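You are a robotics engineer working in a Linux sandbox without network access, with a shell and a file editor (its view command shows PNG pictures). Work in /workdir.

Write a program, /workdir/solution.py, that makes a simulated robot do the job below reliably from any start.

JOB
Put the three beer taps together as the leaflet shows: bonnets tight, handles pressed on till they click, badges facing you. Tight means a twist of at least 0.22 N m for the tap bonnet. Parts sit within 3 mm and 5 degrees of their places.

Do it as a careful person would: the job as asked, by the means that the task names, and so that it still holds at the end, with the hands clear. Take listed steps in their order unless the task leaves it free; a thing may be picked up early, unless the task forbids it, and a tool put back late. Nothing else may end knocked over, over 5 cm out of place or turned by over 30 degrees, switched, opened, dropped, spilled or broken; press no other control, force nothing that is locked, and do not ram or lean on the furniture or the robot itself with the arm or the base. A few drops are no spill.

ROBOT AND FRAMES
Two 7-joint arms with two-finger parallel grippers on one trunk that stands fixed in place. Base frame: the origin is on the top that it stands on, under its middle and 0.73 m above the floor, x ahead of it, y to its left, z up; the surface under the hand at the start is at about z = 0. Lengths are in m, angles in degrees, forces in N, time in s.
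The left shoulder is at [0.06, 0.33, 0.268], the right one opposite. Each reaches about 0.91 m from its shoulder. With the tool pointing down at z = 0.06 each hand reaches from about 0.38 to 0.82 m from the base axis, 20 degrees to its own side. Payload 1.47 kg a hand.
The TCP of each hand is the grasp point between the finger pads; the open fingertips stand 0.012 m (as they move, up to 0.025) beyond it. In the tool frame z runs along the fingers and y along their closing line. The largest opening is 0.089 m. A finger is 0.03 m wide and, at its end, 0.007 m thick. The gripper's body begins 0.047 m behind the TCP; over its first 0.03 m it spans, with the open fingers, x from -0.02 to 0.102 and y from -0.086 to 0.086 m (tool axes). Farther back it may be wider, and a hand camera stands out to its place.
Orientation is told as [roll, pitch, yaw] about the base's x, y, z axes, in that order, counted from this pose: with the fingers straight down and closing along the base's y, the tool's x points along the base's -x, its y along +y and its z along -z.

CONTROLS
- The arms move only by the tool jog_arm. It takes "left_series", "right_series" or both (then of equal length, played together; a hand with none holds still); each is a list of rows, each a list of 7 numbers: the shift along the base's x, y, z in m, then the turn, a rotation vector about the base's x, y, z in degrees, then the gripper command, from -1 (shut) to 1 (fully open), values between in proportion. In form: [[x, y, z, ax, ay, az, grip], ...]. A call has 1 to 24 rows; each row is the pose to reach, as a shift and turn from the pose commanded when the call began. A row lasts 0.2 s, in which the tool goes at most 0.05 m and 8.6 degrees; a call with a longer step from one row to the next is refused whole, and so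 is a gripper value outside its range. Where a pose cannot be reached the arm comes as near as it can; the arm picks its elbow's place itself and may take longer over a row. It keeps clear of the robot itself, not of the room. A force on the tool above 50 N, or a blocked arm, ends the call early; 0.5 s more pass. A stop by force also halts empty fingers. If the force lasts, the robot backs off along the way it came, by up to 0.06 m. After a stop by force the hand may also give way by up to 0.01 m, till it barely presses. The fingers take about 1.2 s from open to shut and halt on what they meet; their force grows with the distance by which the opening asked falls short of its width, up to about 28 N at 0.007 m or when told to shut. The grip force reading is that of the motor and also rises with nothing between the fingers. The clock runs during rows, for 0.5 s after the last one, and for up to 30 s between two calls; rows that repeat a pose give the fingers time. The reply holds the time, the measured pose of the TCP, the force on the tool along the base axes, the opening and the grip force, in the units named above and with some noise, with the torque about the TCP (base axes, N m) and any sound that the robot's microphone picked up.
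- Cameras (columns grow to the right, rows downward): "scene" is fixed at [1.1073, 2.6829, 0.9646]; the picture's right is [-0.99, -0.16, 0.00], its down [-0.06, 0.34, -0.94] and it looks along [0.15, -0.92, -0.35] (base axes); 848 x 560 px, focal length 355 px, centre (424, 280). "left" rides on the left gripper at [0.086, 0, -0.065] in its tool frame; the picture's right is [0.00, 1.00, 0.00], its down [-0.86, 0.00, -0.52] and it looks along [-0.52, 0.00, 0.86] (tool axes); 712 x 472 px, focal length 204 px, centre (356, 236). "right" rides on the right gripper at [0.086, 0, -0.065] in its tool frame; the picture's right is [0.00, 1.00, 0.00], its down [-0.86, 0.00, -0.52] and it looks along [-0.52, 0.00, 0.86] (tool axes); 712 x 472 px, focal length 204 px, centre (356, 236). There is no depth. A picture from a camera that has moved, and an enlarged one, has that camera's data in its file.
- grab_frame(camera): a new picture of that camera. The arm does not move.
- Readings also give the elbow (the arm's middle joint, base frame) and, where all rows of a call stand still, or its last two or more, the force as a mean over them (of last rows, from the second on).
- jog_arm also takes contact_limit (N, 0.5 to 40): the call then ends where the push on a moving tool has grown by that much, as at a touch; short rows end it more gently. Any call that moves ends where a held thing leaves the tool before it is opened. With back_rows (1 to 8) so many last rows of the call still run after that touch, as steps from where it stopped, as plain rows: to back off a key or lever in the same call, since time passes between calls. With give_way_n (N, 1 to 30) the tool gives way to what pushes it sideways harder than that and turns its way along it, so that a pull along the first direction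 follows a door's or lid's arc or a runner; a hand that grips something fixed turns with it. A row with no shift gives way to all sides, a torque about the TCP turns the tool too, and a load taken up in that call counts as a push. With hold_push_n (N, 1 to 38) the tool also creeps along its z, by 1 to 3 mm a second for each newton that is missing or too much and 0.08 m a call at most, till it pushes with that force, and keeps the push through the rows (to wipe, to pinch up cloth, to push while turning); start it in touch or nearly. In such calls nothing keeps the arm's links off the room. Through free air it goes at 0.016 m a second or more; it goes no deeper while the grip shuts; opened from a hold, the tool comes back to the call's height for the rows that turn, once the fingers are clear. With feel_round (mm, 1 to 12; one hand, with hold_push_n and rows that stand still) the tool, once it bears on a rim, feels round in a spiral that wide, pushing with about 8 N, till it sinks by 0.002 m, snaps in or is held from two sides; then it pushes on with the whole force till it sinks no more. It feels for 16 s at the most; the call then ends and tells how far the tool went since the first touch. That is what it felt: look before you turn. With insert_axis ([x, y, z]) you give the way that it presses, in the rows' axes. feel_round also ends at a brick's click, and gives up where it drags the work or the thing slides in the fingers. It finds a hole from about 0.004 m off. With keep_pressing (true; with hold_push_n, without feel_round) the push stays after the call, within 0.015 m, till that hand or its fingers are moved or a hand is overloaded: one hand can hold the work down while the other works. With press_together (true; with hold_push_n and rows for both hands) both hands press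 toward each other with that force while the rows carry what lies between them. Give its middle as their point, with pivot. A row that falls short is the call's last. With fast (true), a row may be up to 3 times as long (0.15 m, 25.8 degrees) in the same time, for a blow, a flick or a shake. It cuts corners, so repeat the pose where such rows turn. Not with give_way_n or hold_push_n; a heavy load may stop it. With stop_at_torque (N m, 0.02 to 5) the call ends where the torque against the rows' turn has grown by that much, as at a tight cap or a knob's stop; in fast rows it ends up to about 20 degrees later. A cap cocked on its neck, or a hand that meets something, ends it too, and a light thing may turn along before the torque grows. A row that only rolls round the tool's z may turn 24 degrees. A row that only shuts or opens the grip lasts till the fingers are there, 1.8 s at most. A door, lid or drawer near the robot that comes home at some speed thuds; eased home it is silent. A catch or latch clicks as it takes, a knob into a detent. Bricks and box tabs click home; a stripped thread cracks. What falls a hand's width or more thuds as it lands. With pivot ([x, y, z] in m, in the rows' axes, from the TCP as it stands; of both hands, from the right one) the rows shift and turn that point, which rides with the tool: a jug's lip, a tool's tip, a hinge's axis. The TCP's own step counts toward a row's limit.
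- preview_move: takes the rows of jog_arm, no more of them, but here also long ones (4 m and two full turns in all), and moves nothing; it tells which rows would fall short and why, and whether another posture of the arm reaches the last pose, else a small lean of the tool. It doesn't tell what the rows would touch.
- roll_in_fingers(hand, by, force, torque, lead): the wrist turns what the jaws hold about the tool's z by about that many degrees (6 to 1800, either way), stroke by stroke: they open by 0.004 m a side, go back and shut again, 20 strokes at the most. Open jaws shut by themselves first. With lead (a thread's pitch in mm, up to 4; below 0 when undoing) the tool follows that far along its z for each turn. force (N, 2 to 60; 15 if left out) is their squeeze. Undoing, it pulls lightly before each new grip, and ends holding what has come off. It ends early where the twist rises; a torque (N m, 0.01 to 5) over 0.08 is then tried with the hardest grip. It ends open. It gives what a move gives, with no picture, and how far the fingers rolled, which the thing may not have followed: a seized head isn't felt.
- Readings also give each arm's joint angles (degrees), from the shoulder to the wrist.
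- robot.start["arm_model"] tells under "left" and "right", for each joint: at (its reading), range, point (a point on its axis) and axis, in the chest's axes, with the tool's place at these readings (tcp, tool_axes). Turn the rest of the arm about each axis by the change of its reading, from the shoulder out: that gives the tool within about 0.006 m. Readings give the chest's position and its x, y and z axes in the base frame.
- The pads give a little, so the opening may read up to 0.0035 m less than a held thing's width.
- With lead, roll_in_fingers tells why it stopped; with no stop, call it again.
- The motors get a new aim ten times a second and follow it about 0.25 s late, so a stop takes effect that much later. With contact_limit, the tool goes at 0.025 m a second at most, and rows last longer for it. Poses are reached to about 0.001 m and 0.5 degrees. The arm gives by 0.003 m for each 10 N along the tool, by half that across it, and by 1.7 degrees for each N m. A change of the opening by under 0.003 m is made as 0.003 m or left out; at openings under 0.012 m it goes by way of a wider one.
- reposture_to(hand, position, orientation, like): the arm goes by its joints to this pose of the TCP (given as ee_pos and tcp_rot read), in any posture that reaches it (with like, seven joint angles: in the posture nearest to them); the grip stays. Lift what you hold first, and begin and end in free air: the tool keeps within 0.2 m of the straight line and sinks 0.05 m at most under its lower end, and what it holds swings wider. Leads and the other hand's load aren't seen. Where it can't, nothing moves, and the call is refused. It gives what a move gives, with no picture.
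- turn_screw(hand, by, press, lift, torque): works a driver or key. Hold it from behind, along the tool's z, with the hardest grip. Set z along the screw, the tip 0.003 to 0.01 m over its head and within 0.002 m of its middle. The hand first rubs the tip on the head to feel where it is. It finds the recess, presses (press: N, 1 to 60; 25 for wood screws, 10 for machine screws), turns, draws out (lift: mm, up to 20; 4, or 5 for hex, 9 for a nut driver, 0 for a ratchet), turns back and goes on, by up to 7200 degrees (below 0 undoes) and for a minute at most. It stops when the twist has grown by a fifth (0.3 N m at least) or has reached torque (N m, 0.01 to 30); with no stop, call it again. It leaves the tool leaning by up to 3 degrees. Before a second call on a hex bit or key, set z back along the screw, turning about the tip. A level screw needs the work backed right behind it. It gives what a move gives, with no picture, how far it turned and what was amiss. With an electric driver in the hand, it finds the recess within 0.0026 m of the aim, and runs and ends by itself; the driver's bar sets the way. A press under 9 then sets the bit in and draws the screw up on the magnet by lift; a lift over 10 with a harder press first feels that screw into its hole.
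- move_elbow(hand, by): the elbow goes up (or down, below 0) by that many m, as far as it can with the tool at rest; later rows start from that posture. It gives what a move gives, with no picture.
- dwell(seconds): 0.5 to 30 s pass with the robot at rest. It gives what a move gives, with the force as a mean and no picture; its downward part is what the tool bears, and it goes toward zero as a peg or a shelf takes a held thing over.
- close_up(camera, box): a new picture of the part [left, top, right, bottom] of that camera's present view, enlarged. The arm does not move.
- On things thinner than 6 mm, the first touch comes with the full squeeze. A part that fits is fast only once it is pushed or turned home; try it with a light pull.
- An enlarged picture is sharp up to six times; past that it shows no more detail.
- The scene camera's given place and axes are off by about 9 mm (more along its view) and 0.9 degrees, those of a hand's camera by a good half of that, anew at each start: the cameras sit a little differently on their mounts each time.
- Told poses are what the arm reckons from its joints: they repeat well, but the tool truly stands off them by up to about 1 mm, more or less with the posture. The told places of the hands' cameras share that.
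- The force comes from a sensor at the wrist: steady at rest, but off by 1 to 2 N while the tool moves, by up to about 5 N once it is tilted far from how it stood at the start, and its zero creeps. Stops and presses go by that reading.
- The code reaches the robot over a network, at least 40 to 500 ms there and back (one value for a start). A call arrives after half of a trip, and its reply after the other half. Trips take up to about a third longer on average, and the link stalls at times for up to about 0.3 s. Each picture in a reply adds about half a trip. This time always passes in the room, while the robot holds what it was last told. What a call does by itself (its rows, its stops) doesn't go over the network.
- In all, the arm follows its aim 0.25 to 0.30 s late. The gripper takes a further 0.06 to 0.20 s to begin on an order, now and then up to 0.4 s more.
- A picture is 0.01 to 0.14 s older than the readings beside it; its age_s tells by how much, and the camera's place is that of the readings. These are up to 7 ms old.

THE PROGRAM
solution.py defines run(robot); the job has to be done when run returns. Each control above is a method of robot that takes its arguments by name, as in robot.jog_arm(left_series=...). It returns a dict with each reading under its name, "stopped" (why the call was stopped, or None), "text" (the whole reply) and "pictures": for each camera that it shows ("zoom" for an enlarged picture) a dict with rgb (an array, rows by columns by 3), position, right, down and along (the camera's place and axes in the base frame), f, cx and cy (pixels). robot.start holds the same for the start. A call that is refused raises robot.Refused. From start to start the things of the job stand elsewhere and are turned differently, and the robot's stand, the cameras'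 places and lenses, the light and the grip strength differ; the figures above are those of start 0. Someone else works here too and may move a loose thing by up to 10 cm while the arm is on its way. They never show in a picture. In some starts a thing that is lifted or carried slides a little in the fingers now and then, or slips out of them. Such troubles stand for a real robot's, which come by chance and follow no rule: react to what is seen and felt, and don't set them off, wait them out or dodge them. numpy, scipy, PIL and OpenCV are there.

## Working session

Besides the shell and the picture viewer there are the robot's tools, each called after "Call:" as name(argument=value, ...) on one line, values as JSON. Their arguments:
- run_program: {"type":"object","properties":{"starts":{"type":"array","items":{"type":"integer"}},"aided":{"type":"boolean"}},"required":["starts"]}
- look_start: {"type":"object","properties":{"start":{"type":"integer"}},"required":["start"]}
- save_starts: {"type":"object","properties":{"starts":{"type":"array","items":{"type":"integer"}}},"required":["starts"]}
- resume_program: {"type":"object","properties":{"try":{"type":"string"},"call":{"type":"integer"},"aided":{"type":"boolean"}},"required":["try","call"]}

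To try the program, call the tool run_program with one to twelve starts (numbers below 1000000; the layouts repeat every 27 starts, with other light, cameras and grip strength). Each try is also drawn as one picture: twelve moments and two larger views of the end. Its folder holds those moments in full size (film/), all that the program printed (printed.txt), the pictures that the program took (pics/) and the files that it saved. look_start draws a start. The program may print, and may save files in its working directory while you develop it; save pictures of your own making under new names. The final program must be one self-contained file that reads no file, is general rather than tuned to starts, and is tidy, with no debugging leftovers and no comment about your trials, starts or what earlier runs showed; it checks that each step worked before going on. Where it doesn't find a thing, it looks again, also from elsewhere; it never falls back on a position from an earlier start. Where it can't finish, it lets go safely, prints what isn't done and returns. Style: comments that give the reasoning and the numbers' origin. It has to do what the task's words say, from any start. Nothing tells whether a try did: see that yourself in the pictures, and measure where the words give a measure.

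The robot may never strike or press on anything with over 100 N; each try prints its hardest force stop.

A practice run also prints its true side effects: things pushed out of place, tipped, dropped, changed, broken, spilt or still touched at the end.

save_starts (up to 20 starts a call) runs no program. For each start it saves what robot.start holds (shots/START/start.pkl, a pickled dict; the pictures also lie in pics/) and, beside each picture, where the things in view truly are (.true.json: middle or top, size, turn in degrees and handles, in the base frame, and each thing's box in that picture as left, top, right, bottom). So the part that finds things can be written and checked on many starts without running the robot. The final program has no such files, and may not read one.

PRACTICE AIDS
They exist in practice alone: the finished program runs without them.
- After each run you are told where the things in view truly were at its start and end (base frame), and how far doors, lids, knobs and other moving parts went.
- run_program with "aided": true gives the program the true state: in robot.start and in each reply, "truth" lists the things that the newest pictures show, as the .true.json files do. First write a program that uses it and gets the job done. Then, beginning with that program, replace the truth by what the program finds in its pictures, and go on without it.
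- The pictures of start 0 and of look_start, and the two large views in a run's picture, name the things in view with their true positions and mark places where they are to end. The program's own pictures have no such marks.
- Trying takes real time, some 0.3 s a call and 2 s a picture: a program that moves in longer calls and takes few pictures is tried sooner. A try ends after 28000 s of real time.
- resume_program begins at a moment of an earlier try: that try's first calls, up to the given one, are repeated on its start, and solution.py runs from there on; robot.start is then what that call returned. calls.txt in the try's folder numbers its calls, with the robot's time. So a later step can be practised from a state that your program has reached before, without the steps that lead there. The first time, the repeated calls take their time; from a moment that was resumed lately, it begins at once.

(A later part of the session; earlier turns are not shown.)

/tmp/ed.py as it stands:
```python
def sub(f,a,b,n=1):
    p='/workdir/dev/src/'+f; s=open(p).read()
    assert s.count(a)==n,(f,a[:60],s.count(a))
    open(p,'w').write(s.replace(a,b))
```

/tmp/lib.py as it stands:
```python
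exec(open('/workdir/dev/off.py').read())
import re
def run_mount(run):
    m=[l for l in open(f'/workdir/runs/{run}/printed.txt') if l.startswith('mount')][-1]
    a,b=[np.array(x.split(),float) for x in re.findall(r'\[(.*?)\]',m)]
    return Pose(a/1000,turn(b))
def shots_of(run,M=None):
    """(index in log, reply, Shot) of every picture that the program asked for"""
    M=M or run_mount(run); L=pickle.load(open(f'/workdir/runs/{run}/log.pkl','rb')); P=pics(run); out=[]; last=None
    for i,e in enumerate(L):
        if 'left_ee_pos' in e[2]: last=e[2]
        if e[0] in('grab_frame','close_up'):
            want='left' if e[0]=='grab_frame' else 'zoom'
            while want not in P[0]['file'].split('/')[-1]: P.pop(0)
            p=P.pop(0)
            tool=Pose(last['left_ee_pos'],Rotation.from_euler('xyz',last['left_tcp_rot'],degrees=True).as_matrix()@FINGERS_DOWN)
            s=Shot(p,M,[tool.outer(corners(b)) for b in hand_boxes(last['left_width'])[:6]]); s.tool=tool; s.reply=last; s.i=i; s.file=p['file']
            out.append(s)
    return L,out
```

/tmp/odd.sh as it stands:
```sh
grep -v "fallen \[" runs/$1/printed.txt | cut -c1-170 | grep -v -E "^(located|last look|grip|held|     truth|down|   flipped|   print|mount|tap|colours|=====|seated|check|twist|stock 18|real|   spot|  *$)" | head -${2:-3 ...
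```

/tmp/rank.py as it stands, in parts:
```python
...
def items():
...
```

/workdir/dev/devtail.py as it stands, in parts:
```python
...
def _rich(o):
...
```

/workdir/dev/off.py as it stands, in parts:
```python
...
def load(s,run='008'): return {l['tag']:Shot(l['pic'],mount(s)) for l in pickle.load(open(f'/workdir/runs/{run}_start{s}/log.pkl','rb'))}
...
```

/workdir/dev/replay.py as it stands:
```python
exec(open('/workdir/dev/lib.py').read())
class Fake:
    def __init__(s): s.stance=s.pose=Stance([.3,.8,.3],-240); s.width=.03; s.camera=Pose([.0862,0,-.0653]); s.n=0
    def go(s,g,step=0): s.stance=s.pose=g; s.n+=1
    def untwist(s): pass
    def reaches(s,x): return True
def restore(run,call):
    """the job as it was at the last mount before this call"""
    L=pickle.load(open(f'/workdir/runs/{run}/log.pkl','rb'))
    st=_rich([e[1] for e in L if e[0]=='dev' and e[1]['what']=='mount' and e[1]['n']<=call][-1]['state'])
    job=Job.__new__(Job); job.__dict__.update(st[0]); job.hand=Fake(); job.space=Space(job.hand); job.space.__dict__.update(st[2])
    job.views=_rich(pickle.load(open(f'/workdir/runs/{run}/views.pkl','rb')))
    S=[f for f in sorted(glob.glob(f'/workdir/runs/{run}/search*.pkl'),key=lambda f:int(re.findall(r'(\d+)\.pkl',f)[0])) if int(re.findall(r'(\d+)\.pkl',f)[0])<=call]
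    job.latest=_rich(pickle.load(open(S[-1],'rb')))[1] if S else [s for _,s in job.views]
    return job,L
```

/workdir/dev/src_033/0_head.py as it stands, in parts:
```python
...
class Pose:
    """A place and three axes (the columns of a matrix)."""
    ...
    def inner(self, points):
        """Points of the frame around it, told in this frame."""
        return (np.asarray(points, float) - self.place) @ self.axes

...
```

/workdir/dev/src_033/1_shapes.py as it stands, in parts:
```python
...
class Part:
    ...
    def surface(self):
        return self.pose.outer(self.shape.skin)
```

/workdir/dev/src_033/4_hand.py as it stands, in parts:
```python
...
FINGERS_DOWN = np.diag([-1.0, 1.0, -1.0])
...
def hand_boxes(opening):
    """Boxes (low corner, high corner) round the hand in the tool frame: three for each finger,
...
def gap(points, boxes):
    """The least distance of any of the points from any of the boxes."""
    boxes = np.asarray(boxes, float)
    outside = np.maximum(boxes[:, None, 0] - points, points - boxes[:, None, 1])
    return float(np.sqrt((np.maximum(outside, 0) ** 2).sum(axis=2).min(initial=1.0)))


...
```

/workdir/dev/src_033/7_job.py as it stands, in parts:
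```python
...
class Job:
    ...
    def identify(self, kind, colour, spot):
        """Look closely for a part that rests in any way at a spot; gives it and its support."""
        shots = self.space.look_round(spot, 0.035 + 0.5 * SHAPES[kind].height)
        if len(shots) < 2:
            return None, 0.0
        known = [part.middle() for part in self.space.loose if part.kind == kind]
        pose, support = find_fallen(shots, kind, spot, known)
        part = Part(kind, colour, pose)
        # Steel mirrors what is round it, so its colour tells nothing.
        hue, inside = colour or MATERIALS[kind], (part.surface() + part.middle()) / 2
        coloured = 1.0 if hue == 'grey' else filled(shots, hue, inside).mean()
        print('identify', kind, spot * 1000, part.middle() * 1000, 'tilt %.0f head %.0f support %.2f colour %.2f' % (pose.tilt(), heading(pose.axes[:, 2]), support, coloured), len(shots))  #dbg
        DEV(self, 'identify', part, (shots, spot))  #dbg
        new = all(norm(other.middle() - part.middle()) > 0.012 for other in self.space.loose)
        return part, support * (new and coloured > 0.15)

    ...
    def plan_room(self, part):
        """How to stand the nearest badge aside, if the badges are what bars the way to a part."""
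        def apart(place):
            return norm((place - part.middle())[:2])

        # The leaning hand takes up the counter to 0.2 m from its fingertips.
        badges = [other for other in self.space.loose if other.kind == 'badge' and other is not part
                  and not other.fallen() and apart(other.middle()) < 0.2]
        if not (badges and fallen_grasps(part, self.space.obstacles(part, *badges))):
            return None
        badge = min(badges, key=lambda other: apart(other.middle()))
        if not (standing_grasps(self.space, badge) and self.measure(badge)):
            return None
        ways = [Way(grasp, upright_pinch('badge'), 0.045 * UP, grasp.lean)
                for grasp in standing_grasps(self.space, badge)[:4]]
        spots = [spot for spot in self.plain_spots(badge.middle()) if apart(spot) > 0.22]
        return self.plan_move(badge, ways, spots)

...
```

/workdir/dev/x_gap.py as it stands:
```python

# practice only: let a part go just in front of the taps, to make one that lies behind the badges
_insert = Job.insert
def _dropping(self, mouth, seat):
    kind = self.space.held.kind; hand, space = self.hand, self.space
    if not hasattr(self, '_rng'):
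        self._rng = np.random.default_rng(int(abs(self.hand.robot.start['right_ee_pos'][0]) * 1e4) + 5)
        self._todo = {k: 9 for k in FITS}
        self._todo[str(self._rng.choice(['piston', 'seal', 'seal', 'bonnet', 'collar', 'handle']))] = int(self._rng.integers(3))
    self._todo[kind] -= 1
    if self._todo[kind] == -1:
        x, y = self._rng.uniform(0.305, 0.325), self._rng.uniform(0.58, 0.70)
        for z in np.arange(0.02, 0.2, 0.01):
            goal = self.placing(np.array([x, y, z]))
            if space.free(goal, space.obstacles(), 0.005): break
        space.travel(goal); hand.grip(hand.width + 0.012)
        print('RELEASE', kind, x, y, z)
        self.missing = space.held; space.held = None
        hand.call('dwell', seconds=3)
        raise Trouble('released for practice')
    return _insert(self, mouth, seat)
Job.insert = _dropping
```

View /tmp/v.png

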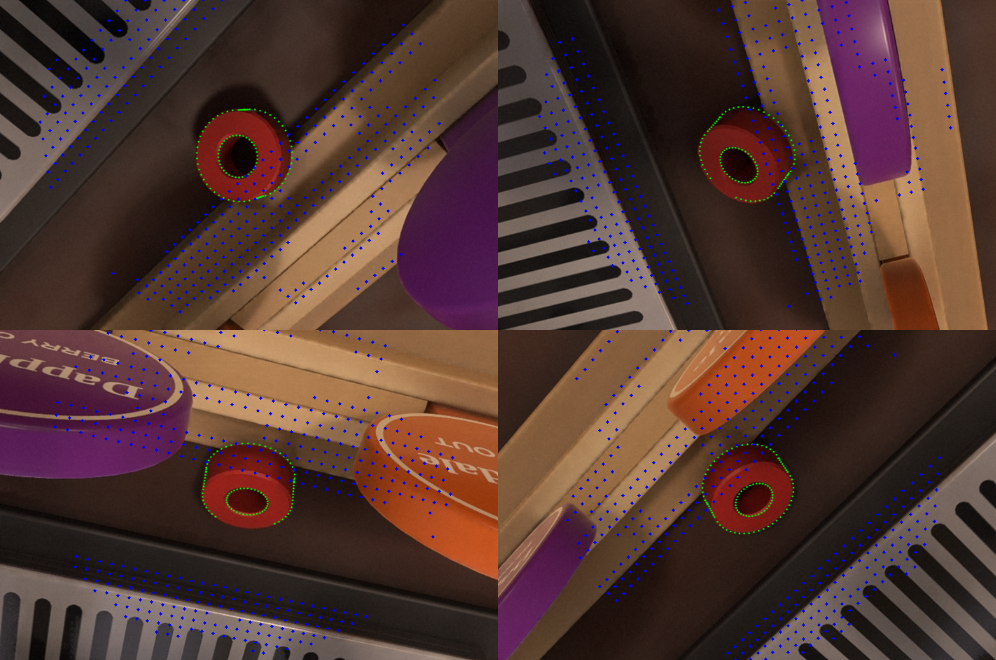

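```bash
cd /workdir; cat > /tmp/e34.py <<'E'
exec(open('/tmp/ed.py').read())
J='7_job.py'
sub(J,"""        if not (badges and fallen_grasps""","""        if badges:
            self.space.felt = []  # it may have been one of them that the hand met
        if not (badges and fallen_grasps""")
sub(J,"coloured > 0.15)","coloured > 0.08)")
sub(J,"# Steel mirrors what is round it, so its colour tells nothing.","# Steel mirrors what is round it, so its colour tells nothing; brass in shade shows little.")
E
python3 /tmp/e34.py
python3 - <<'E'
s=open('/workdir/dev/x_gap.py').read()
s=s.replace("""        x, y = self._rng.uniform(0.305, 0.325), self._rng.uniform(0.58, 0.70)
""","""        x, y = self._rng.uniform(0.305, 0.325), self._rng.uniform(0.58, 0.70)
        if abs(y - 0.59218) > 1e-4: x, y = self._rng.uniform(0.29, 0.312), self._rng.uniform(0.61, 0.67)
""")
open('/workdir/dev/x_gap.py','w').write(s)
E
python3 dev/build.py dev/x_gap.py
```

```text
2420 lines
```

Call:
run_program(starts=[28,31,19,55,66], aided=true)

```text
start 28: the program ran to its end; ended at 2580 s after 1239 calls; force stops 0; side effects: none; picture: runs/034_start28/film.png
truly, at the start (base frame, m): tap piston middle [0.221, 0.345, 0.047], turned 82.0 degrees; red seal middle [0.286, 0.336, 0.013], turned 82.0 degrees; brass collar middle [0.291, 0.834, 0.014], turned 92.0 degrees; teal badge middle [0.357, 0.728, 0.048], turned 90.0 degrees; tap piston middle [0.229, 0.399, 0.047], turned 82.0 degrees; red seal middle [0.293, 0.39, 0.013], turned 82.0 degrees; brass collar middle [0.289, 0.889, 0.014], turned 92.0 degrees; orange badge middle [0.357, 0.548, 0.048], turned 90.0 degrees; tap piston middle [0.237, 0.454, 0.047], turned 82.0 degrees; red seal middle [0.301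, 0.445, 0.013], turned 82.0 degrees; brass collar middle [0.287, 0.944, 0.014], turned 92.0 degrees; purple badge middle [0.357, 0.638, 0.048], turned 90.0 degrees; tap bonnet middle [0.346, 0.322, 0.019], turned 82.0 degrees; teal tap handle middle [0.223, 0.886, 0.049], turned 92.0 degrees; tap bonnet middle [0.355, 0.382, 0.019], turned 82.0 degrees; orange tap handle middle [0.221, 0.941, 0.049], turned 92.0 degrees
truly, at the end (base frame, m): tap piston middle [0.26, 0.73, 0.114], turned 92.0 degrees; red seal middle [0.26, 0.73, 0.11], turned 103.0 degrees; teal badge middle [0.19, 0.55, 0.14], turned 90.0 degrees; red seal middle [0.26, 0.64, 0.11], turned 82.0 degrees; orange badge middle [0.19, 0.64, 0.14], turned 90.0 degrees; red seal middle [0.26, 0.55, 0.11], turned 72.0 degrees; purple badge middle [0.19, 0.73, 0.14], turned 90.0 degrees; teal tap handle middle [0.26, 0.55, 0.172], turned 34.0 degrees; tap bonnet middle [0.26, 0.64, 0.108], turned 90.0 degrees; orange tap handle middle [0.26, 0.64, 0.172], turned 29.0 degrees; tap bonnet middle [0.26, 0.55, 0.108], turned 34.0 degrees; purple tap handle middle [0.26, 0.73, 0.172], turned 36.0 degrees; leaflet middle [0.049, 0.679, 0.133], turned 83.0 degrees; teal t-shirt middle [0.295, -0.132, 0.026], its own corners (two of the hem, then the upper outer ends) [[0.35, -0.109, 0.006], [0.325, -0.156, 0.002], [0.286, -0.098, 0.001], [0.297, -0.278, 0.007]], the middle of its top edge [0.256, -0.17, 0.002], 21% lying open; handle board middle [0.256, 0.887, 0.009], turned 92.0 degrees; badge rest middle [0.357, 0.638, 0.01], turned 90.0 degrees
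.44 0.19 0.  ] 0.56
grip badge yaw -142 lean 10 0.0081 0.008 27.8 [-0.9  0.6 -0.5] [-54.0, 40.9, -2.7, 83.8, -1.6, 64.6, -17.5]
set down 4.198133169770523 [-0.1 -0.2  1. ] [-51.8, 38.8, 1.1, 87.9, -8.5, 60.9, -38.3]
   fallen [('3.05', '0.66', 0, 132), ('3.05', '0.66', 0, 131), ('3.05', '0.66', 0, 132), ('3.03', '0.66', 0, 134)]
identify badge [418.56 802.87  40.11] [418.25 802.54  39.5 ] tilt 0 head 133 support 0.66 colour 0.73 3
     truth [0.418, 0.803, 0.04] tilt 0 yaw 8.0
located badge purple [418.22 803.03  -0.75] moved [-0.2   0.68 -0.75] tilt 0 0.63
   print 60 2.0
   print 60 62.5
last look badge [-0.28  0.05  0.  ] 0.63
grip badge yaw -172 lean 0 0.0081 0.008 28.4 [-0.4  0.7 -0.9] [-53.8, 32.7, 1.2, 96.3, -0.9, 51.0, -44.7]
     truth-minus-belief [-0.3  -0.    1.15] tilt 0
down badge depth 16.1 of 16.0 [ 0.1  0.1 -0.1]
seated at [ 0.02  0.72 -0.24] [-0.3 -0.9  4.7] 3
check badge [0.18 0.28 0.05] tilt 0.2 0.60
   print 60 58.5
All three taps are put together.
real time 3305

start 31: the program ran to its end; ended at 1688 s after 1039 calls; force stops 0; side effects: none; picture: runs/034_start31/film.png
truly, at the start (base frame, m): tap piston middle [0.231, 0.307, 0.047], turned 70.0 degrees; red seal middle [0.292, 0.285, 0.013], turned 70.0 degrees; teal badge middle [0.371, 0.702, 0.048], turned 82.0 degrees; tap piston middle [0.249, 0.359, 0.047], turned 70.0 degrees; red seal middle [0.31, 0.337, 0.013], turned 70.0 degrees; brass collar middle [0.391, 0.903, 0.014], turned 96.0 degrees; orange badge middle [0.348, 0.523, 0.048], turned 82.0 degrees; tap piston middle [0.268, 0.411, 0.047], turned 70.0 degrees; red seal middle [0.329, 0.389, 0.013], turned 70.0 degrees; purple badge middle [0.36, 0.612, 0.048], turned 82.0 degrees; tap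 bonnet middle [0.348, 0.259, 0.019], turned 70.0 degrees; teal tap handle middle [0.325, 0.895, 0.049], turned 96.0 degrees; tap bonnet middle [0.369, 0.316, 0.019], turned 70.0 degrees; orange tap handle middle [0.319, 0.95, 0.049], turned 96.0 degrees; tap bonnet middle [0.389, 0.373, 0.019], turned 70.0 degrees; purple tap handle middle [0.332, 0.841, 0.049], turned 96.0 degrees
truly, at the end (base frame, m): brass collar middle [0.26, 0.731, 0.124], turned 70.0 degrees; teal badge middle [0.19, 0.551, 0.14], turned 90.0 degrees; brass collar middle [0.26, 0.64, 0.124], turned 67.0 degrees; orange badge middle [0.19, 0.64, 0.14], turned 90.0 degrees; red seal middle [0.261, 0.551, 0.11], turned 104.0 degrees; purple badge middle [0.191, 0.73, 0.14], turned 90.0 degrees; teal tap handle middle [0.261, 0.551, 0.172], turned 31.0 degrees; orange tap handle middle [0.26, 0.64, 0.172], turned 44.0 degrees; purple tap handle middle [0.26, 0.731, 0.172], turned 50.0 degrees; leaflet middle [0.025, 0.634, 0.133], turned 88.0 degrees; regatta trophy middle [-0.15, 0.842, 0.429], turned 90.0 degrees; badge rest middle [0.36, 0.612, 0.01], turned 82.0 degrees; teal t-shirt middle [0.295, -0.132, 0.026], its own corners (two of the hem, then the upper outer ends) [[0.35, -0.109, 0.006], [0.325, -0.156, 0.002], [0.286, -0.098, 0.001], [0.297, -0.278, 0.007]], the middle of its top edge [0.256, -0.17, 0.002], 21% lying open; handle board middle [0.358, 0.899, 0.009], turned 96.0 degrees
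4
last look badge [0.02 0.36 0.  ] 0.73
grip badge yaw -120 lean 10 0.0079 0.008 27.5 [-0.5 -0.1  1. ] [-63.2, 31.8, -9.8, 99.5, 4.0, 58.9, -14.3]
set down 5.071212354636617 [-0.3 -0.2  1.2] [-59.6, 32.4, -20.0, 101.4, 25.0, 53.8, 56.0]
   fallen [('2.90', '0.59', 0, 136), ('2.90', '0.59', 0, 136), ('2.88', '0.58', 0, 136), ('2.88', '0.58', 0, 136)]
identify badge [214.03 870.96  40.34] [213.26 870.96  40.27] tilt 1 head 137 support 0.59 colour 0.78 4
     truth [0.213, 0.872, 0.04] tilt 0 yaw 149.0
located badge purple [213.26 870.79   0.59] moved [-0.33  0.13 -0.18] tilt 0 0.54
   print 60 79.5
last look badge [-0.06  0.31  0.  ] 0.59
grip badge yaw -32 lean 0 0.0079 0.008 27.8 [-0.7  0.   0.9] [-66.7, 27.2, -8.4, 105.3, 5.5, 47.6, 70.7]
     truth-minus-belief [0.22 0.92 0.01] tilt 1
down badge depth 15.9 of 16.2 [-0.1 -0.3  0.6]
seated at [0.5  0.48 0.21] [-0.6 -1.7  5.9] 3
check badge [0.83 0.31 0.36] tilt 0.2 0.75
   print 60 58.5
All three taps are put together.
real time 2170

start 19: the program ran to its end; ended at 1644 s after 1059 calls; force stops 0; side effects: none; picture: runs/034_start19/film.png
truly, at the start (base frame, m): tap piston middle [0.213, 0.31, 0.047], turned 87.0 degrees; red seal middle [0.278, 0.306, 0.013], turned 87.0 degrees; brass collar middle [0.333, 0.825, 0.014], turned 86.0 degrees; teal badge middle [0.373, 0.718, 0.048], turned 97.0 degrees; tap piston middle [0.216, 0.364, 0.047], turned 87.0 degrees; red seal middle [0.281, 0.361, 0.013], turned 87.0 degrees; brass collar middle [0.336, 0.88, 0.014], turned 86.0 degrees; orange badge middle [0.396, 0.539, 0.048], turned 97.0 degrees; tap piston middle [0.219, 0.419, 0.047], turned 87.0 degrees; red seal middle [0.284, 0.416, 0.013], turned 87.0 degrees; brass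 collar middle [0.34, 0.935, 0.014], turned 86.0 degrees; purple badge middle [0.384, 0.629, 0.048], turned 97.0 degrees; tap bonnet middle [0.339, 0.297, 0.019], turned 87.0 degrees; teal tap handle middle [0.271, 0.885, 0.049], turned 86.0 degrees; tap bonnet middle [0.343, 0.357, 0.019], turned 87.0 degrees; orange tap handle middle [0.274, 0.939, 0.049], turned 86.0 degrees
truly, at the end (base frame, m): teal badge middle [0.19, 0.55, 0.14], turned 90.0 degrees; orange badge middle [0.19, 0.64, 0.14], turned 90.0 degrees; purple badge middle [0.19, 0.73, 0.14], turned 90.0 degrees; tap bonnet middle [0.26, 0.73, 0.108], turned 141.0 degrees; teal tap handle middle [0.26, 0.551, 0.172], turned 32.0 degrees; orange tap handle middle [0.26, 0.64, 0.172], turned 31.0 degrees; purple tap handle middle [0.26, 0.73, 0.172], turned 34.0 degrees; leaflet middle [0.039, 0.629, 0.133], turned 94.0 degrees; teal t-shirt middle [0.295, -0.132, 0.026], its own corners (two of the hem, then the upper outer ends) [[0.35, -0.109, 0.006], [0.325, -0.156, 0.002], [0.286, -0.098, 0.001], [0.297, -0.278, 0.007]], the middle of its top edge [0.256, -0.17, 0.002], 21% lying open; handle board middle [0.303, 0.882, 0.009], turned 86.0 degrees; regatta trophy middle [-0.15, 0.842, 0.429], turned 90.0 degrees; badge rest middle [0.385, 0.629, 0.01], turned 97.0 degrees; folded teal t-shirt middle [0.305, -0.467, 0.031], turned 91.0 degrees
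.23 0.19 0.  ] 0.71
grip badge yaw -140 lean -10 0.0081 0.008 27.7 [-1.1  0.4  0.2] [-49.7, 40.6, -9.6, 89.4, 13.6, 41.6, -25.7]
set down 3.595675367074405 [-0.4 -0.1  0.8] [-53.5, 32.2, -1.5, 102.3, 12.7, 39.4, -55.8]
   fallen [('3.15', '0.68', 0, 45), ('3.14', '0.68', 0, 49), ('3.13', '0.68', 0, 48), ('3.13', '0.68', 0, 47)]
identify badge [417.33 810.66  38.83] [417.6  811.33  39.76] tilt 1 head 45 support 0.68 colour 0.79 3
     truth [0.418, 0.811, 0.04] tilt 0 yaw 9.0
located badge purple [418.26 811.33  -0.32] moved [ 0.9   0.25 -0.58] tilt 0 0.54
   print 60 2.0
   print 60 50.0
last look badge [-0.6  -0.35  0.  ] 0.67
grip badge yaw -172 lean 0 0.0081 0.008 28.5 [-0.6  0.5  0.7] [-66.6, 34.8, 16.2, 94.4, -11.8, 52.2, -37.5]
     truth-minus-belief [-0.46 -0.09  0.42] tilt 0
down badge depth 16.3 of 16.2 [0.2 0.1 0.3]
seated at [ 0.08  0.3  -0.56] [ 0.1 -1.6  4.7] 3
check badge [-0.26  0.57  0.24] tilt 0.3 0.72
   print 60 47.0
All three taps are put together.
real time 2215

start 55: the program ran to its end; ended at 1849 s after 1141 calls; force stops 0; side effects: none; picture: runs/034_start55/film.png
truly, at the start (base frame, m): tap piston middle [0.221, 0.345, 0.047], turned 82.0 degrees; red seal middle [0.286, 0.336, 0.013], turned 82.0 degrees; brass collar middle [0.291, 0.834, 0.014], turned 92.0 degrees; teal badge middle [0.357, 0.729, 0.048], turned 90.0 degrees; tap piston middle [0.229, 0.399, 0.047], turned 82.0 degrees; red seal middle [0.293, 0.39, 0.013], turned 82.0 degrees; brass collar middle [0.289, 0.889, 0.014], turned 92.0 degrees; orange badge middle [0.357, 0.549, 0.048], turned 90.0 degrees; tap piston middle [0.237, 0.454, 0.047], turned 82.0 degrees; red seal middle [0.301, 0.445, 0.013], turned 82.0 degrees; brass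 collar middle [0.287, 0.944, 0.014], turned 92.0 degrees; purple badge middle [0.357, 0.639, 0.048], turned 90.0 degrees; tap bonnet middle [0.346, 0.322, 0.019], turned 82.0 degrees; teal tap handle middle [0.223, 0.886, 0.049], turned 92.0 degrees; tap bonnet middle [0.355, 0.382, 0.019], turned 82.0 degrees; orange tap handle middle [0.221, 0.941, 0.049], turned 92.0 degrees
truly, at the end (base frame, m): brass collar middle [0.26, 0.73, 0.124], turned 73.0 degrees; teal badge middle [0.356, 0.729, 0.048], turned 89.0 degrees; brass collar middle [0.26, 0.641, 0.124], turned 71.0 degrees; orange badge middle [0.19, 0.64, 0.14], turned 90.0 degrees; purple badge middle [0.19, 0.731, 0.14], turned 90.0 degrees; tap bonnet middle [0.26, 0.73, 0.108], turned 102.0 degrees; teal tap handle middle [0.348, 0.691, 0.03], turned -73.0 degrees; tap bonnet middle [0.26, 0.64, 0.108], turned 46.0 degrees; orange tap handle middle [0.26, 0.64, 0.172], turned 32.0 degrees; purple tap handle middle [0.26, 0.73, 0.172], turned 35.0 degrees; leaflet middle [0.049, 0.679, 0.133], turned 83.0 degrees; handle board middle [0.256, 0.887, 0.009], turned 92.0 degrees; teal t-shirt middle [0.295, -0.132, 0.026], its own corners (two of the hem, then the upper outer ends) [[0.35, -0.109, 0.006], [0.325, -0.156, 0.002], [0.286, -0.098, 0.001], [0.297, -0.278, 0.007]], the middle of its top edge [0.256, -0.17, 0.002], 21% lying open; badge rest middle [0.357, 0.638, 0.01], turned 90.0 degrees; regatta trophy middle [-0.15, 0.842, 0.429], turned 90.0 degrees
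, '0.50', 0, 133)]
identify badge [369.79 879.02  39.37] [370.53 878.62  40.01] tilt 1 head 135 support 0.52 colour 0.82 3
     truth [0.37, 0.879, 0.04] tilt 0 yaw 15.0
   spot [368. 900.  14.] 39.9
   fallen [('2.68', '0.58', 0, 156), ('2.68', '0.58', 0, 156), ('2.67', '0.58', 0, 156), ('2.67', '0.58', 0, 155)]
identify badge [368. 900.  14.] [370.32 878.7   39.47] tilt 1 head 156 support 0.58 colour 0.86 3
     truth [0.37, 0.879, 0.04] tilt 0 yaw 15.0
located badge purple [370.61 879.19  -1.63] moved [-0.19  0.71 -1.6 ] tilt 0 0.63
   print 60 2.0
   print 60 24.5
last look badge [-0.99 -0.78  0.  ] 0.65
grip badge yaw -165 lean 0 0.008 0.008 27.4 [ 0.3 -1.6  0.6] [-65.4, 40.2, 6.5, 84.3, -5.3, 55.8, -41.9]
     truth-minus-belief [-0.62  0.82  1.63] tilt 1
down badge depth 15.8 of 16.0 [0.2 0.3 0. ]
seated at [ 0.34  0.63 -1.29] [-1.2 -2.2  9.1] 2
check badge [ 0.03  0.46 -0.14] tilt 0.4 0.62
   print 60 70.0
Not done: handle of the left tap, badge of the left tap
real time 2574

start 66: the program ran to its end; ended at 1573 s after 1108 calls; force stops 0; side effects: none; picture: runs/034_start66/film.png
truly, at the start (base frame, m): tap piston middle [0.285, 0.331, 0.047], turned 101.0 degrees; red seal middle [0.349, 0.344, 0.013], turned 101.0 degrees; brass collar middle [0.348, 0.821, 0.014], turned 85.0 degrees; teal badge middle [0.352, 0.726, 0.048], turned 107.0 degrees; tap piston middle [0.275, 0.385, 0.047], turned 101.0 degrees; red seal middle [0.338, 0.397, 0.013], turned 101.0 degrees; brass collar middle [0.353, 0.876, 0.014], turned 85.0 degrees; orange badge middle [0.403, 0.554, 0.048], turned 107.0 degrees; tap piston middle [0.264, 0.439, 0.047], turned 101.0 degrees; red seal middle [0.328, 0.451, 0.013], turned 101.0 degrees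; brass collar middle [0.357, 0.93, 0.014], turned 85.0 degrees; purple badge middle [0.377, 0.64, 0.048], turned 107.0 degrees; tap bonnet middle [0.411, 0.35, 0.019], turned 101.0 degrees; teal tap handle middle [0.287, 0.881, 0.049], turned 85.0 degrees; tap bonnet middle [0.399, 0.41, 0.019], turned 101.0 degrees; orange tap handle middle [0.292, 0.936, 0.049], turned 85.0 degrees
truly, at the end (base frame, m): brass collar middle [0.26, 0.73, 0.124], turned 71.0 degrees; teal badge middle [0.19, 0.55, 0.14], turned 91.0 degrees; tap piston middle [0.26, 0.73, 0.114], turned 70.0 degrees; brass collar middle [0.26, 0.641, 0.124], turned 61.0 degrees; orange badge middle [0.19, 0.64, 0.14], turned 90.0 degrees; purple badge middle [0.19, 0.73, 0.14], turned 90.0 degrees; tap bonnet middle [0.26, 0.64, 0.108], turned 140.0 degrees; teal tap handle middle [0.26, 0.551, 0.172], turned 32.0 degrees; tap bonnet middle [0.26, 0.73, 0.108], turned 115.0 degrees; orange tap handle middle [0.26, 0.64, 0.172], turned 28.0 degrees; tap bonnet middle [0.26, 0.55, 0.108], turned 152.0 degrees; purple tap handle middle [0.26, 0.73, 0.172], turned 51.0 degrees; leaflet middle [0.056, 0.685, 0.133], turned 92.0 degrees; teal t-shirt middle [0.295, -0.132, 0.026], its own corners (two of the hem, then the upper outer ends) [[0.35, -0.109, 0.006], [0.325, -0.156, 0.002], [0.286, -0.098, 0.001], [0.297, -0.278, 0.007]], the middle of its top edge [0.256, -0.17, 0.002], 21% lying open; regatta trophy middle [-0.15, 0.842, 0.429], turned 90.0 degrees; handle board middle [0.319, 0.878, 0.009], turned 85.0 degrees
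t 60 46.5
===== badge middle 1454.4
located badge orange [403.32 554.9    7.96] moved [ 0.02 -0.26 -0.13] tilt 0 0.55
   print 60 61.5
last look badge [-0.2 -0.1  0. ] 0.67
grip badge yaw -73 lean 0 0.0081 0.008 28.0 [-0.3  0.3 -0.3] [-39.3, 1.4, 6.0, 140.2, -0.4, 38.2, 73.8]
     truth-minus-belief [ 0.7  -1.3   0.04] tilt 0
down badge depth 15.8 of 16.4 [ 0.  -0.1  0.8]
seated at [0.11 0.34 0.66] [-0.7 -1.8  6.3] 3
check badge [0.49 0.62 0.74] tilt 0.3 0.59
   print 60 71.0
===== badge right 1511.5
located badge purple [377.37 641.13   7.59] moved [-0.18 -0.23 -0.6 ] tilt 0 0.67
   print 60 57.0
last look badge [ 0.03 -0.25  0.  ] 0.68
grip badge yaw -73 lean 0 0.0081 0.008 27.4 [-0.2  0.3 -0.3] [-41.0, 7.3, -3.5, 132.9, 0.5, 39.7, 61.7]
     truth-minus-belief [ 0.8  -1.15 -0.09] tilt 0
down badge depth 16.0 of 16.4 [0.4 0.3 1. ]
seated at [0.45 0.33 0.38] [-0.3 -1.5  6.3] 3
check badge [0.48 0.54 0.41] tilt 0.5 0.66
   print 60 73.0
All three taps are put together.
real time 2035
```

```bash
cd /workdir; for s in 28 31 19 55 66; do echo == $s; bash /tmp/odd.sh 034_start$s 60 | cut -c1-135 | grep -v "^set down" | awk '!/^identify/ || $0 ~ /support 0\.[5-9]/'; done
```

```text
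== 28
RELEASE seal 0.3096647316151396 0.5921788421513131 0.03
seal of the left tap: released for practice
     at [310.6 592.   57.3] 0.0336 call 156
identify seal [326. 594.  14.] [326.19 594.21   8.23] tilt 25 head -178 support 0.80 colour 0.99 3
turn over seal tilt 25 yaw -178 lean 10 -> 33 0 0.0218 [ 7.81  0.27 44.32] to [385.19 829.62  29.98] -197.94323746616735
touch [0.   0.   0.01] [-0.3 -0.3  0.7]
seal of the left tap: the fingers met something on their way to the seal
     at [325.  593.8  76.5] 0.0336 call 204
identify seal [326.19 594.21   8.23] [326.13 594.22   8.53] tilt 23 head 178 support 0.91 colour 1.00 3
turn over badge tilt 4 yaw -90 lean 0 -> 0 0 0.008 [ 0.  0. 45.] to [384.   830.    84.77] -137.94323746616735
identify badge [385.13 830.65  39.19] [385.22 830.53  39.62] tilt 0 head -62 support 0.54 colour 0.48 4
turn over seal tilt 23 yaw -182 lean 10 -> 32 0 0.0218 [ 7.81 -0.27 44.32] to [418.8  801.68  29.89] -202.17939243177614
touch [0.   0.   0.01] [0.2 0.3 0.1]
seal of the left tap: the fingers met something on their way to the seal
     at [325.9 593.6  76.7] 0.0339 call 355
identify seal [326.13 594.22   8.53] [326.15 594.19   8.46] tilt 24 head -177 support 0.80 colour 1.00 4
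turn over badge tilt 3 yaw -90 lean 0 -> 0 0 0.008 [ 0.  0. 45.] to [418.   802.    84.77] -142.17939243177614
identify badge [418.04 802.01  40.23] [418.04 801.51  39.63] tilt 1 head -126 support 0.63 colour 0.68 4
turn over seal tilt 24 yaw -177 lean 15 -> 35 0 0.0218 [11.63  0.61 43.47] to [397.41 928.62  30.3 ] -224.24882633654695
identify seal [396.31 929.4    6.34] [396.12 929.4    4.49] tilt 1 head 32 support 0.87 colour 1.00 4
turn over badge tilt 1 yaw -146 lean 10 -> 11 0 0.008 [ 6.51  4.33 44.32] to [413.75 885.37  68.03] -197.8709238018972
identify badge [418.54 884.49  39.76] [418.32 884.69  39.79] tilt 0 head -173 support 0.62 colour 0.78 3
turn over badge tilt 0 yaw -142 lean 10 -> 10 0 0.008 [ 6.19  4.77 44.32] to [413.25 801.35  67.9 ] -172.17939243177614
identify badge [418.56 802.87  40.11] [418.25 802.54  39.5 ] tilt 0 head 133 support 0.66 colour 0.73 3
All three taps are put together.
== 31
RELEASE seal 0.299629097787087 0.6468247297474502 0.06
seal of the left tap: released for practice
     at [300.  646.7  86.4] 0.0329 call 191
identify seal [334. 652.  14.] [333.63 652.42   9.49] tilt 26 head 174 support 0.98 colour 1.00 4
turn over seal tilt 26 yaw -186 lean 10 -> 34 0 0.0218 [ 7.77 -0.87 44.32] to [420.21 480.3   30.76] -172.26658827331232
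touch [0.   0.   0.01] [-0.1  0.1  1.8]
seal of the left tap: the fingers met something on their way to the seal
     at [333.2 652.8  78.3] 0.034 call 240
identify seal [333.63 652.42   9.49] [333.49 652.21   9.39] tilt 26 head 173 support 0.95 colour 1.00 4
turn over badge tilt 0 yaw -98 lean 0 -> 0 0 0.008 [ 0.  0. 45.] to [226.   848.    84.77] -122.76874885273885
identify badge [226.31 848.15  39.25] [227.01 848.95  40.24] tilt 0 head -120 support 0.65 colour 0.81 4
turn over seal tilt 26 yaw -187 lean 10 -> 34 0 0.0218 [ 7.75 -1.01 44.32] to [419.41 480.19  31.27] -172.26658827331232
identify seal [417.84 480.05   4.09] [417.75 479.79   5.28] tilt 0 head 165 support 0.99 colour 1.00 4
   ELBOW [-0.1401, 0.2879, 0.484] [0.2406, 0.4799, 0.2245] [-16.5, -53.1, -18.2, 156.5, -15.3, 75.6, -23.6]
turn over badge tilt 0 yaw -120 lean 10 -> 10 0 0.008 [ 3.88  6.78 44.32] to [218.11 867.54  67.93] -30.917364699874994
identify badge [214.03 870.96  40.34] [213.26 870.96  40.27] tilt 1 head 137 support 0.59 colour 0.78 4
All three taps are put together.
== 19
RELEASE seal 0.3083978446685284 0.6306289632417885 0.06
seal of the middle tap: released for practice
     at [308.5 630.5  86.6] 0.0341 call 205
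identify seal [340. 638.  14.] [339.58 637.24   4.8 ] tilt 1 head -142 support 0.80 colour 0.51 4
turn over seal tilt 1 yaw -152 lean -5 -> -4 0 0.0218 [-3.46 -1.85 44.83] to [416.76 809.02  28.48] -141.71680307495137
touch [-0. -0.  0.] [-0.5 -0.2  0.3]
seal of the middle tap: the fingers met something on their way to the seal
     at [334.5 634.2  73.3] 0.0341 call 259
identify seal [339.58 637.24   4.8 ] [339.51 637.23   4.78] tilt 1 head -93 support 0.99 colour 1.00 4
turn over badge tilt 0 yaw -83 lean 0 -> 0 0 0.008 [ 0.  0. 45.] to [418.   876.    84.77] -138.25196050326034
identify badge [418.02 876.16  39.18] [417.46 876.52  39.7 ] tilt 0 head -18 support 0.58 colour 0.55 4
identify badge [428. 912.  14.] [417.12 876.23  39.13] tilt 0 head 110 support 0.67 colour 0.52 4
   ELBOW [-0.1369, 0.2811, 0.4852] [0.2394, 0.4811, 0.2231] [-18.4, -52.7, -17.4, 156.7, -14.3, 75.1, -25.5]
bonnet of the right tap: the bonnet is no longer where it was
     at [339.  296.8  71.7] 0.0504 call 622
stock 10 [('bon', 305, 343, 8, 0)]
turn over badge tilt 0 yaw -140 lean -10 -> -10 0 0.008 [-5.97 -5.04 44.32] to [422.74 810.69  67.9 ] -171.71680307495137
identify badge [417.33 810.66  38.83] [417.6  811.33  39.76] tilt 1 head 45 support 0.68 colour 0.79 3
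All three taps are put together.
== 55
   ELBOW [-0.1351, 0.2771, 0.487] [0.2418, 0.4796, 0.2244] [-19.4, -52.4, -15.9, 156.7, -13.3, 74.8, -25.8]
RELEASE handle 0.30999376468266315 0.6440177851215958 0.02
handle of the left tap: released for practice
     at [310.  644.4  87.7] 0.0365 call 682
identify handle [320. 644.  14.] [334.03 644.91  40.35] tilt 26 head 3 support 0.68 colour 0.38 3
A handle lies where the fingers cannot get at it.
turn over badge tilt 0 yaw -180 lean 0 -> 0 0 0.06 [-0. -0. 45.] to [384.   828.    61.83] -138.0481248699752
identify badge [383.96 828.11  39.79] [407.94 849.31   3.97] tilt 90 head 42 support 0.72 colour 0.96 4
turn over badge tilt 90 yaw -128 lean 0 -> 0 1 0.06 [-0. -0. 45.] to [412.51 843.19  23.59] -198.79284011443656
identify badge [404.67 847.7    4.56] [404.77 846.9    3.6 ] tilt 90 head -28 support 0.73 colour 0.87 4
turn over badge tilt 90 yaw -208 lean 35 -> -55 0 0.06 [ 22.69 -12.3   36.86] to [381.02 851.82  48.92] -198.79284011443656
identify badge [404.49 843.9   40.72] [403.3  843.48  39.37] tilt 0 head -54 support 0.58 colour 0.76 3
turn over badge tilt 0 yaw -114 lean 10 -> 10 0 0.008 [ 3.21  7.13 44.32] to [365.38 876.72  67.92] -164.49655599027045
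identify badge [369.79 879.02  39.37] [370.53 878.62  40.01] tilt 1 head 135 support 0.52 colour 0.82 3
identify badge [368. 900.  14.] [370.32 878.7   39.47] tilt 1 head 156 support 0.58 colour 0.86 3
Not done: handle of the left tap, badge of the left tap
== 66
RELEASE piston 0.30445983782979513 0.637865246256073 0.03
piston of the right tap: released for practice
     at [304.5 637.9  96.9] 0.0205 call 137
identify piston [318. 642.  14.] [319.16 640.2   38.13] tilt 0 head -156 support 0.66 colour 1.00 4
bonnet of the left tap: the part left the fingers
     at [388.2 470.4  64.3] 0.0025 call 349
identify bonnet [388.1  470.48  18.19] [388.35 470.2   18.23] tilt 0 head 164 support 0.77 colour 1.00 4
bonnet of the middle tap: the part left the fingers
     at [412.4 351.4  65.1] 0.0028 call 460
identify bonnet [412.15 351.11  18.44] [412.22 351.94  18.08] tilt 0 head -47 support 0.91 colour 1.00 4
FELT [-2.01  0.11 -0.87] [ 0.9 -0.2  8.1] True
   HEARD ['heard: thud']
handle of the right tap: the part left the fingers
     at [227.4 801.9 206.4] 0.0 call 866
identify handle [212. 876.  14.] [214.27 855.75  10.96] tilt 87 head 98 support 0.81 colour 0.94 4
turn over handle tilt 87 yaw -82 lean 30 -> -55 0 0.023901904761904763 [ 0.  0. 45.] to [191.13 941.61  74.02] -55.817833584841
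   ELBOW [0.282, 0.4139, 0.4482] [0.214, 0.9084, 0.1032] [-9.3, 47.7, -63.0, 119.7, -41.8, 14.4, 110.0]
identify handle [180.74 957.24  41.68] [179.67 956.34  41.07] tilt 0 head 178 support 0.83 colour 0.91 2
All three taps are put together.
```

```bash
cd /workdir; cat > /tmp/t6.py <<'E'
exec(open('/workdir/dev/replay.py').read())
import collections
C=collections.defaultdict(list)
for d in sorted(glob.glob('/workdir/runs/03[234]_start*')):
    L=[e for e in pickle.load(open(d+'/log.pkl','rb')) if e[0]!='dev']
    for n,kw,r in L:
        if 'left_elbow' in r and r['left_elbow'][0]<-0.108:
            C[tuple(int(round(v*25))*40 for v in r['left_ee_pos'])+(int(round(r['left_tcp_rot'][1]/10)*10),)].append((r['left_elbow'],r['left_joint angles'][:3],d[-10:]))
for k,v in sorted(C.items(),key=lambda kv:min(e[0][0] for e in kv[1]))[:14]: print(k,len(v),len({e[2] for e in v}),min(v))
# touches
for run in ('033_start28','034_start28','034_start31','034_start19'):
    L=pickle.load(open(f'/workdir/runs/{run}/log.pkl','rb')); L2=[e for e in L if e[0]!='dev']
    st=_rich([e[1] for e in L if e[0]=='dev' and e[1]['what']=='mount'][0]['state'])
    B=[p for p in st[2]['loose'] if p.kind=='badge']
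    for i,(n,kw,r) in enumerate(L2):
        if kw.get('contact_limit')==4 and r['stopped'] and r['left_ee_pos'][2]<.07:
            tool=Pose(r['left_ee_pos'],Rotation.from_euler('xyz',r['left_tcp_rot'],degrees=True).as_matrix()@FINGERS_DOWN)
            for b in B:
                P=tool.inner(b.surface()); k=P[:,2].argmin()
                if abs(P[k,1])<.08: print(run,i,b.colour,'top in tool',(P[k]*1000).round(1),'gap %.1f'%(1000*gap(P,hand_boxes(r['left_width']))))
E
python3 /tmp/t6.py
```

```text
(240, 480, 240, 0) 12 8 ([-0.1401, 0.2879, 0.484], [-16.5, -53.1, -18.2], '34_start31')
(120, 520, 160, 0) 1 1 ([-0.1309, 0.1831, 0.4431], [-44.6, -62.3, -33.8], '32_start39')
(280, 440, 120, 40) 3 1 ([-0.122, 0.2771, 0.498], [-25.5, -47.6, -34.7], '32_start28')
(240, 280, 160, -20) 3 2 ([-0.12, 0.318, 0.5049], [2.4, -46.5, 22.3], '32_start41')
(240, 240, 160, -20) 1 1 ([-0.1189, 0.3171, 0.5058], [2.4, -46.2, 22.4], '33_start41')
(240, 240, 120, -10) 1 1 ([-0.1139, 0.3751, 0.505], [18.7, -46.9, 13.9], '32_start43')
(200, 280, 120, -20) 1 1 ([-0.113, 0.3367, 0.51], [8.2, -44.9, 19.4], '32_start41')
(240, 440, 120, 0) 1 1 ([-0.1128, 0.2621, 0.4998], [-26.1, -48.4, -16.7], '34_start28')
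(200, 240, 120, -10) 1 1 ([-0.112, 0.3761, 0.5069], [19.1, -46.5, 14.2], '32_start43')
(200, 400, 120, -20) 1 1 ([-0.1101, 0.217, 0.484], [-35.3, -53.5, -6.6], '033_start7')
(240, 480, 200, 0) 1 1 ([-0.1101, 0.2821, 0.508], [-20.6, -46.0, -16.3], '34_start31')
(280, 440, 160, 40) 2 1 ([-0.1089, 0.219, 0.4871], [-37.9, -52.3, -18.2], '32_start28')
033_start28 206 orange top in tool [ 29.4  44.4 -47. ] gap 2.5
033_start28 206 purple top in tool [ 33.4 -45.5 -47.7] gap 6.1
033_start28 279 orange top in tool [ 30.1  44.  -47.4] gap 3.0
033_start28 279 purple top in tool [ 32.9 -45.9 -48. ] gap 5.6
033_start28 330 orange top in tool [ 31.8  42.5 -47.6] gap 4.6
033_start28 330 purple top in tool [ 31.8 -47.5 -47.8] gap 4.5
034_start28 202 orange top in tool [ 31.2  46.4 -47.7] gap 4.0
034_start28 202 purple top in tool [ 34.2 -43.5 -47.7] gap 7.0
034_start28 353 orange top in tool [ 35.8  45.1 -49.1] gap 8.4
034_start28 353 purple top in tool [ 32.9 -44.9 -48.7] gap 5.5
034_start31 238 teal top in tool [ 34.2 -51.1 -48.9] gap 6.9
034_start31 238 purple top in tool [ 32.1  39.1 -48.8] gap 4.7
034_start19 257 teal top in tool [ 71.6 -56.9 -50.2] gap 22.1
034_start19 257 purple top in tool [ 38.9  27.4 -52.7] gap 5.7
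```

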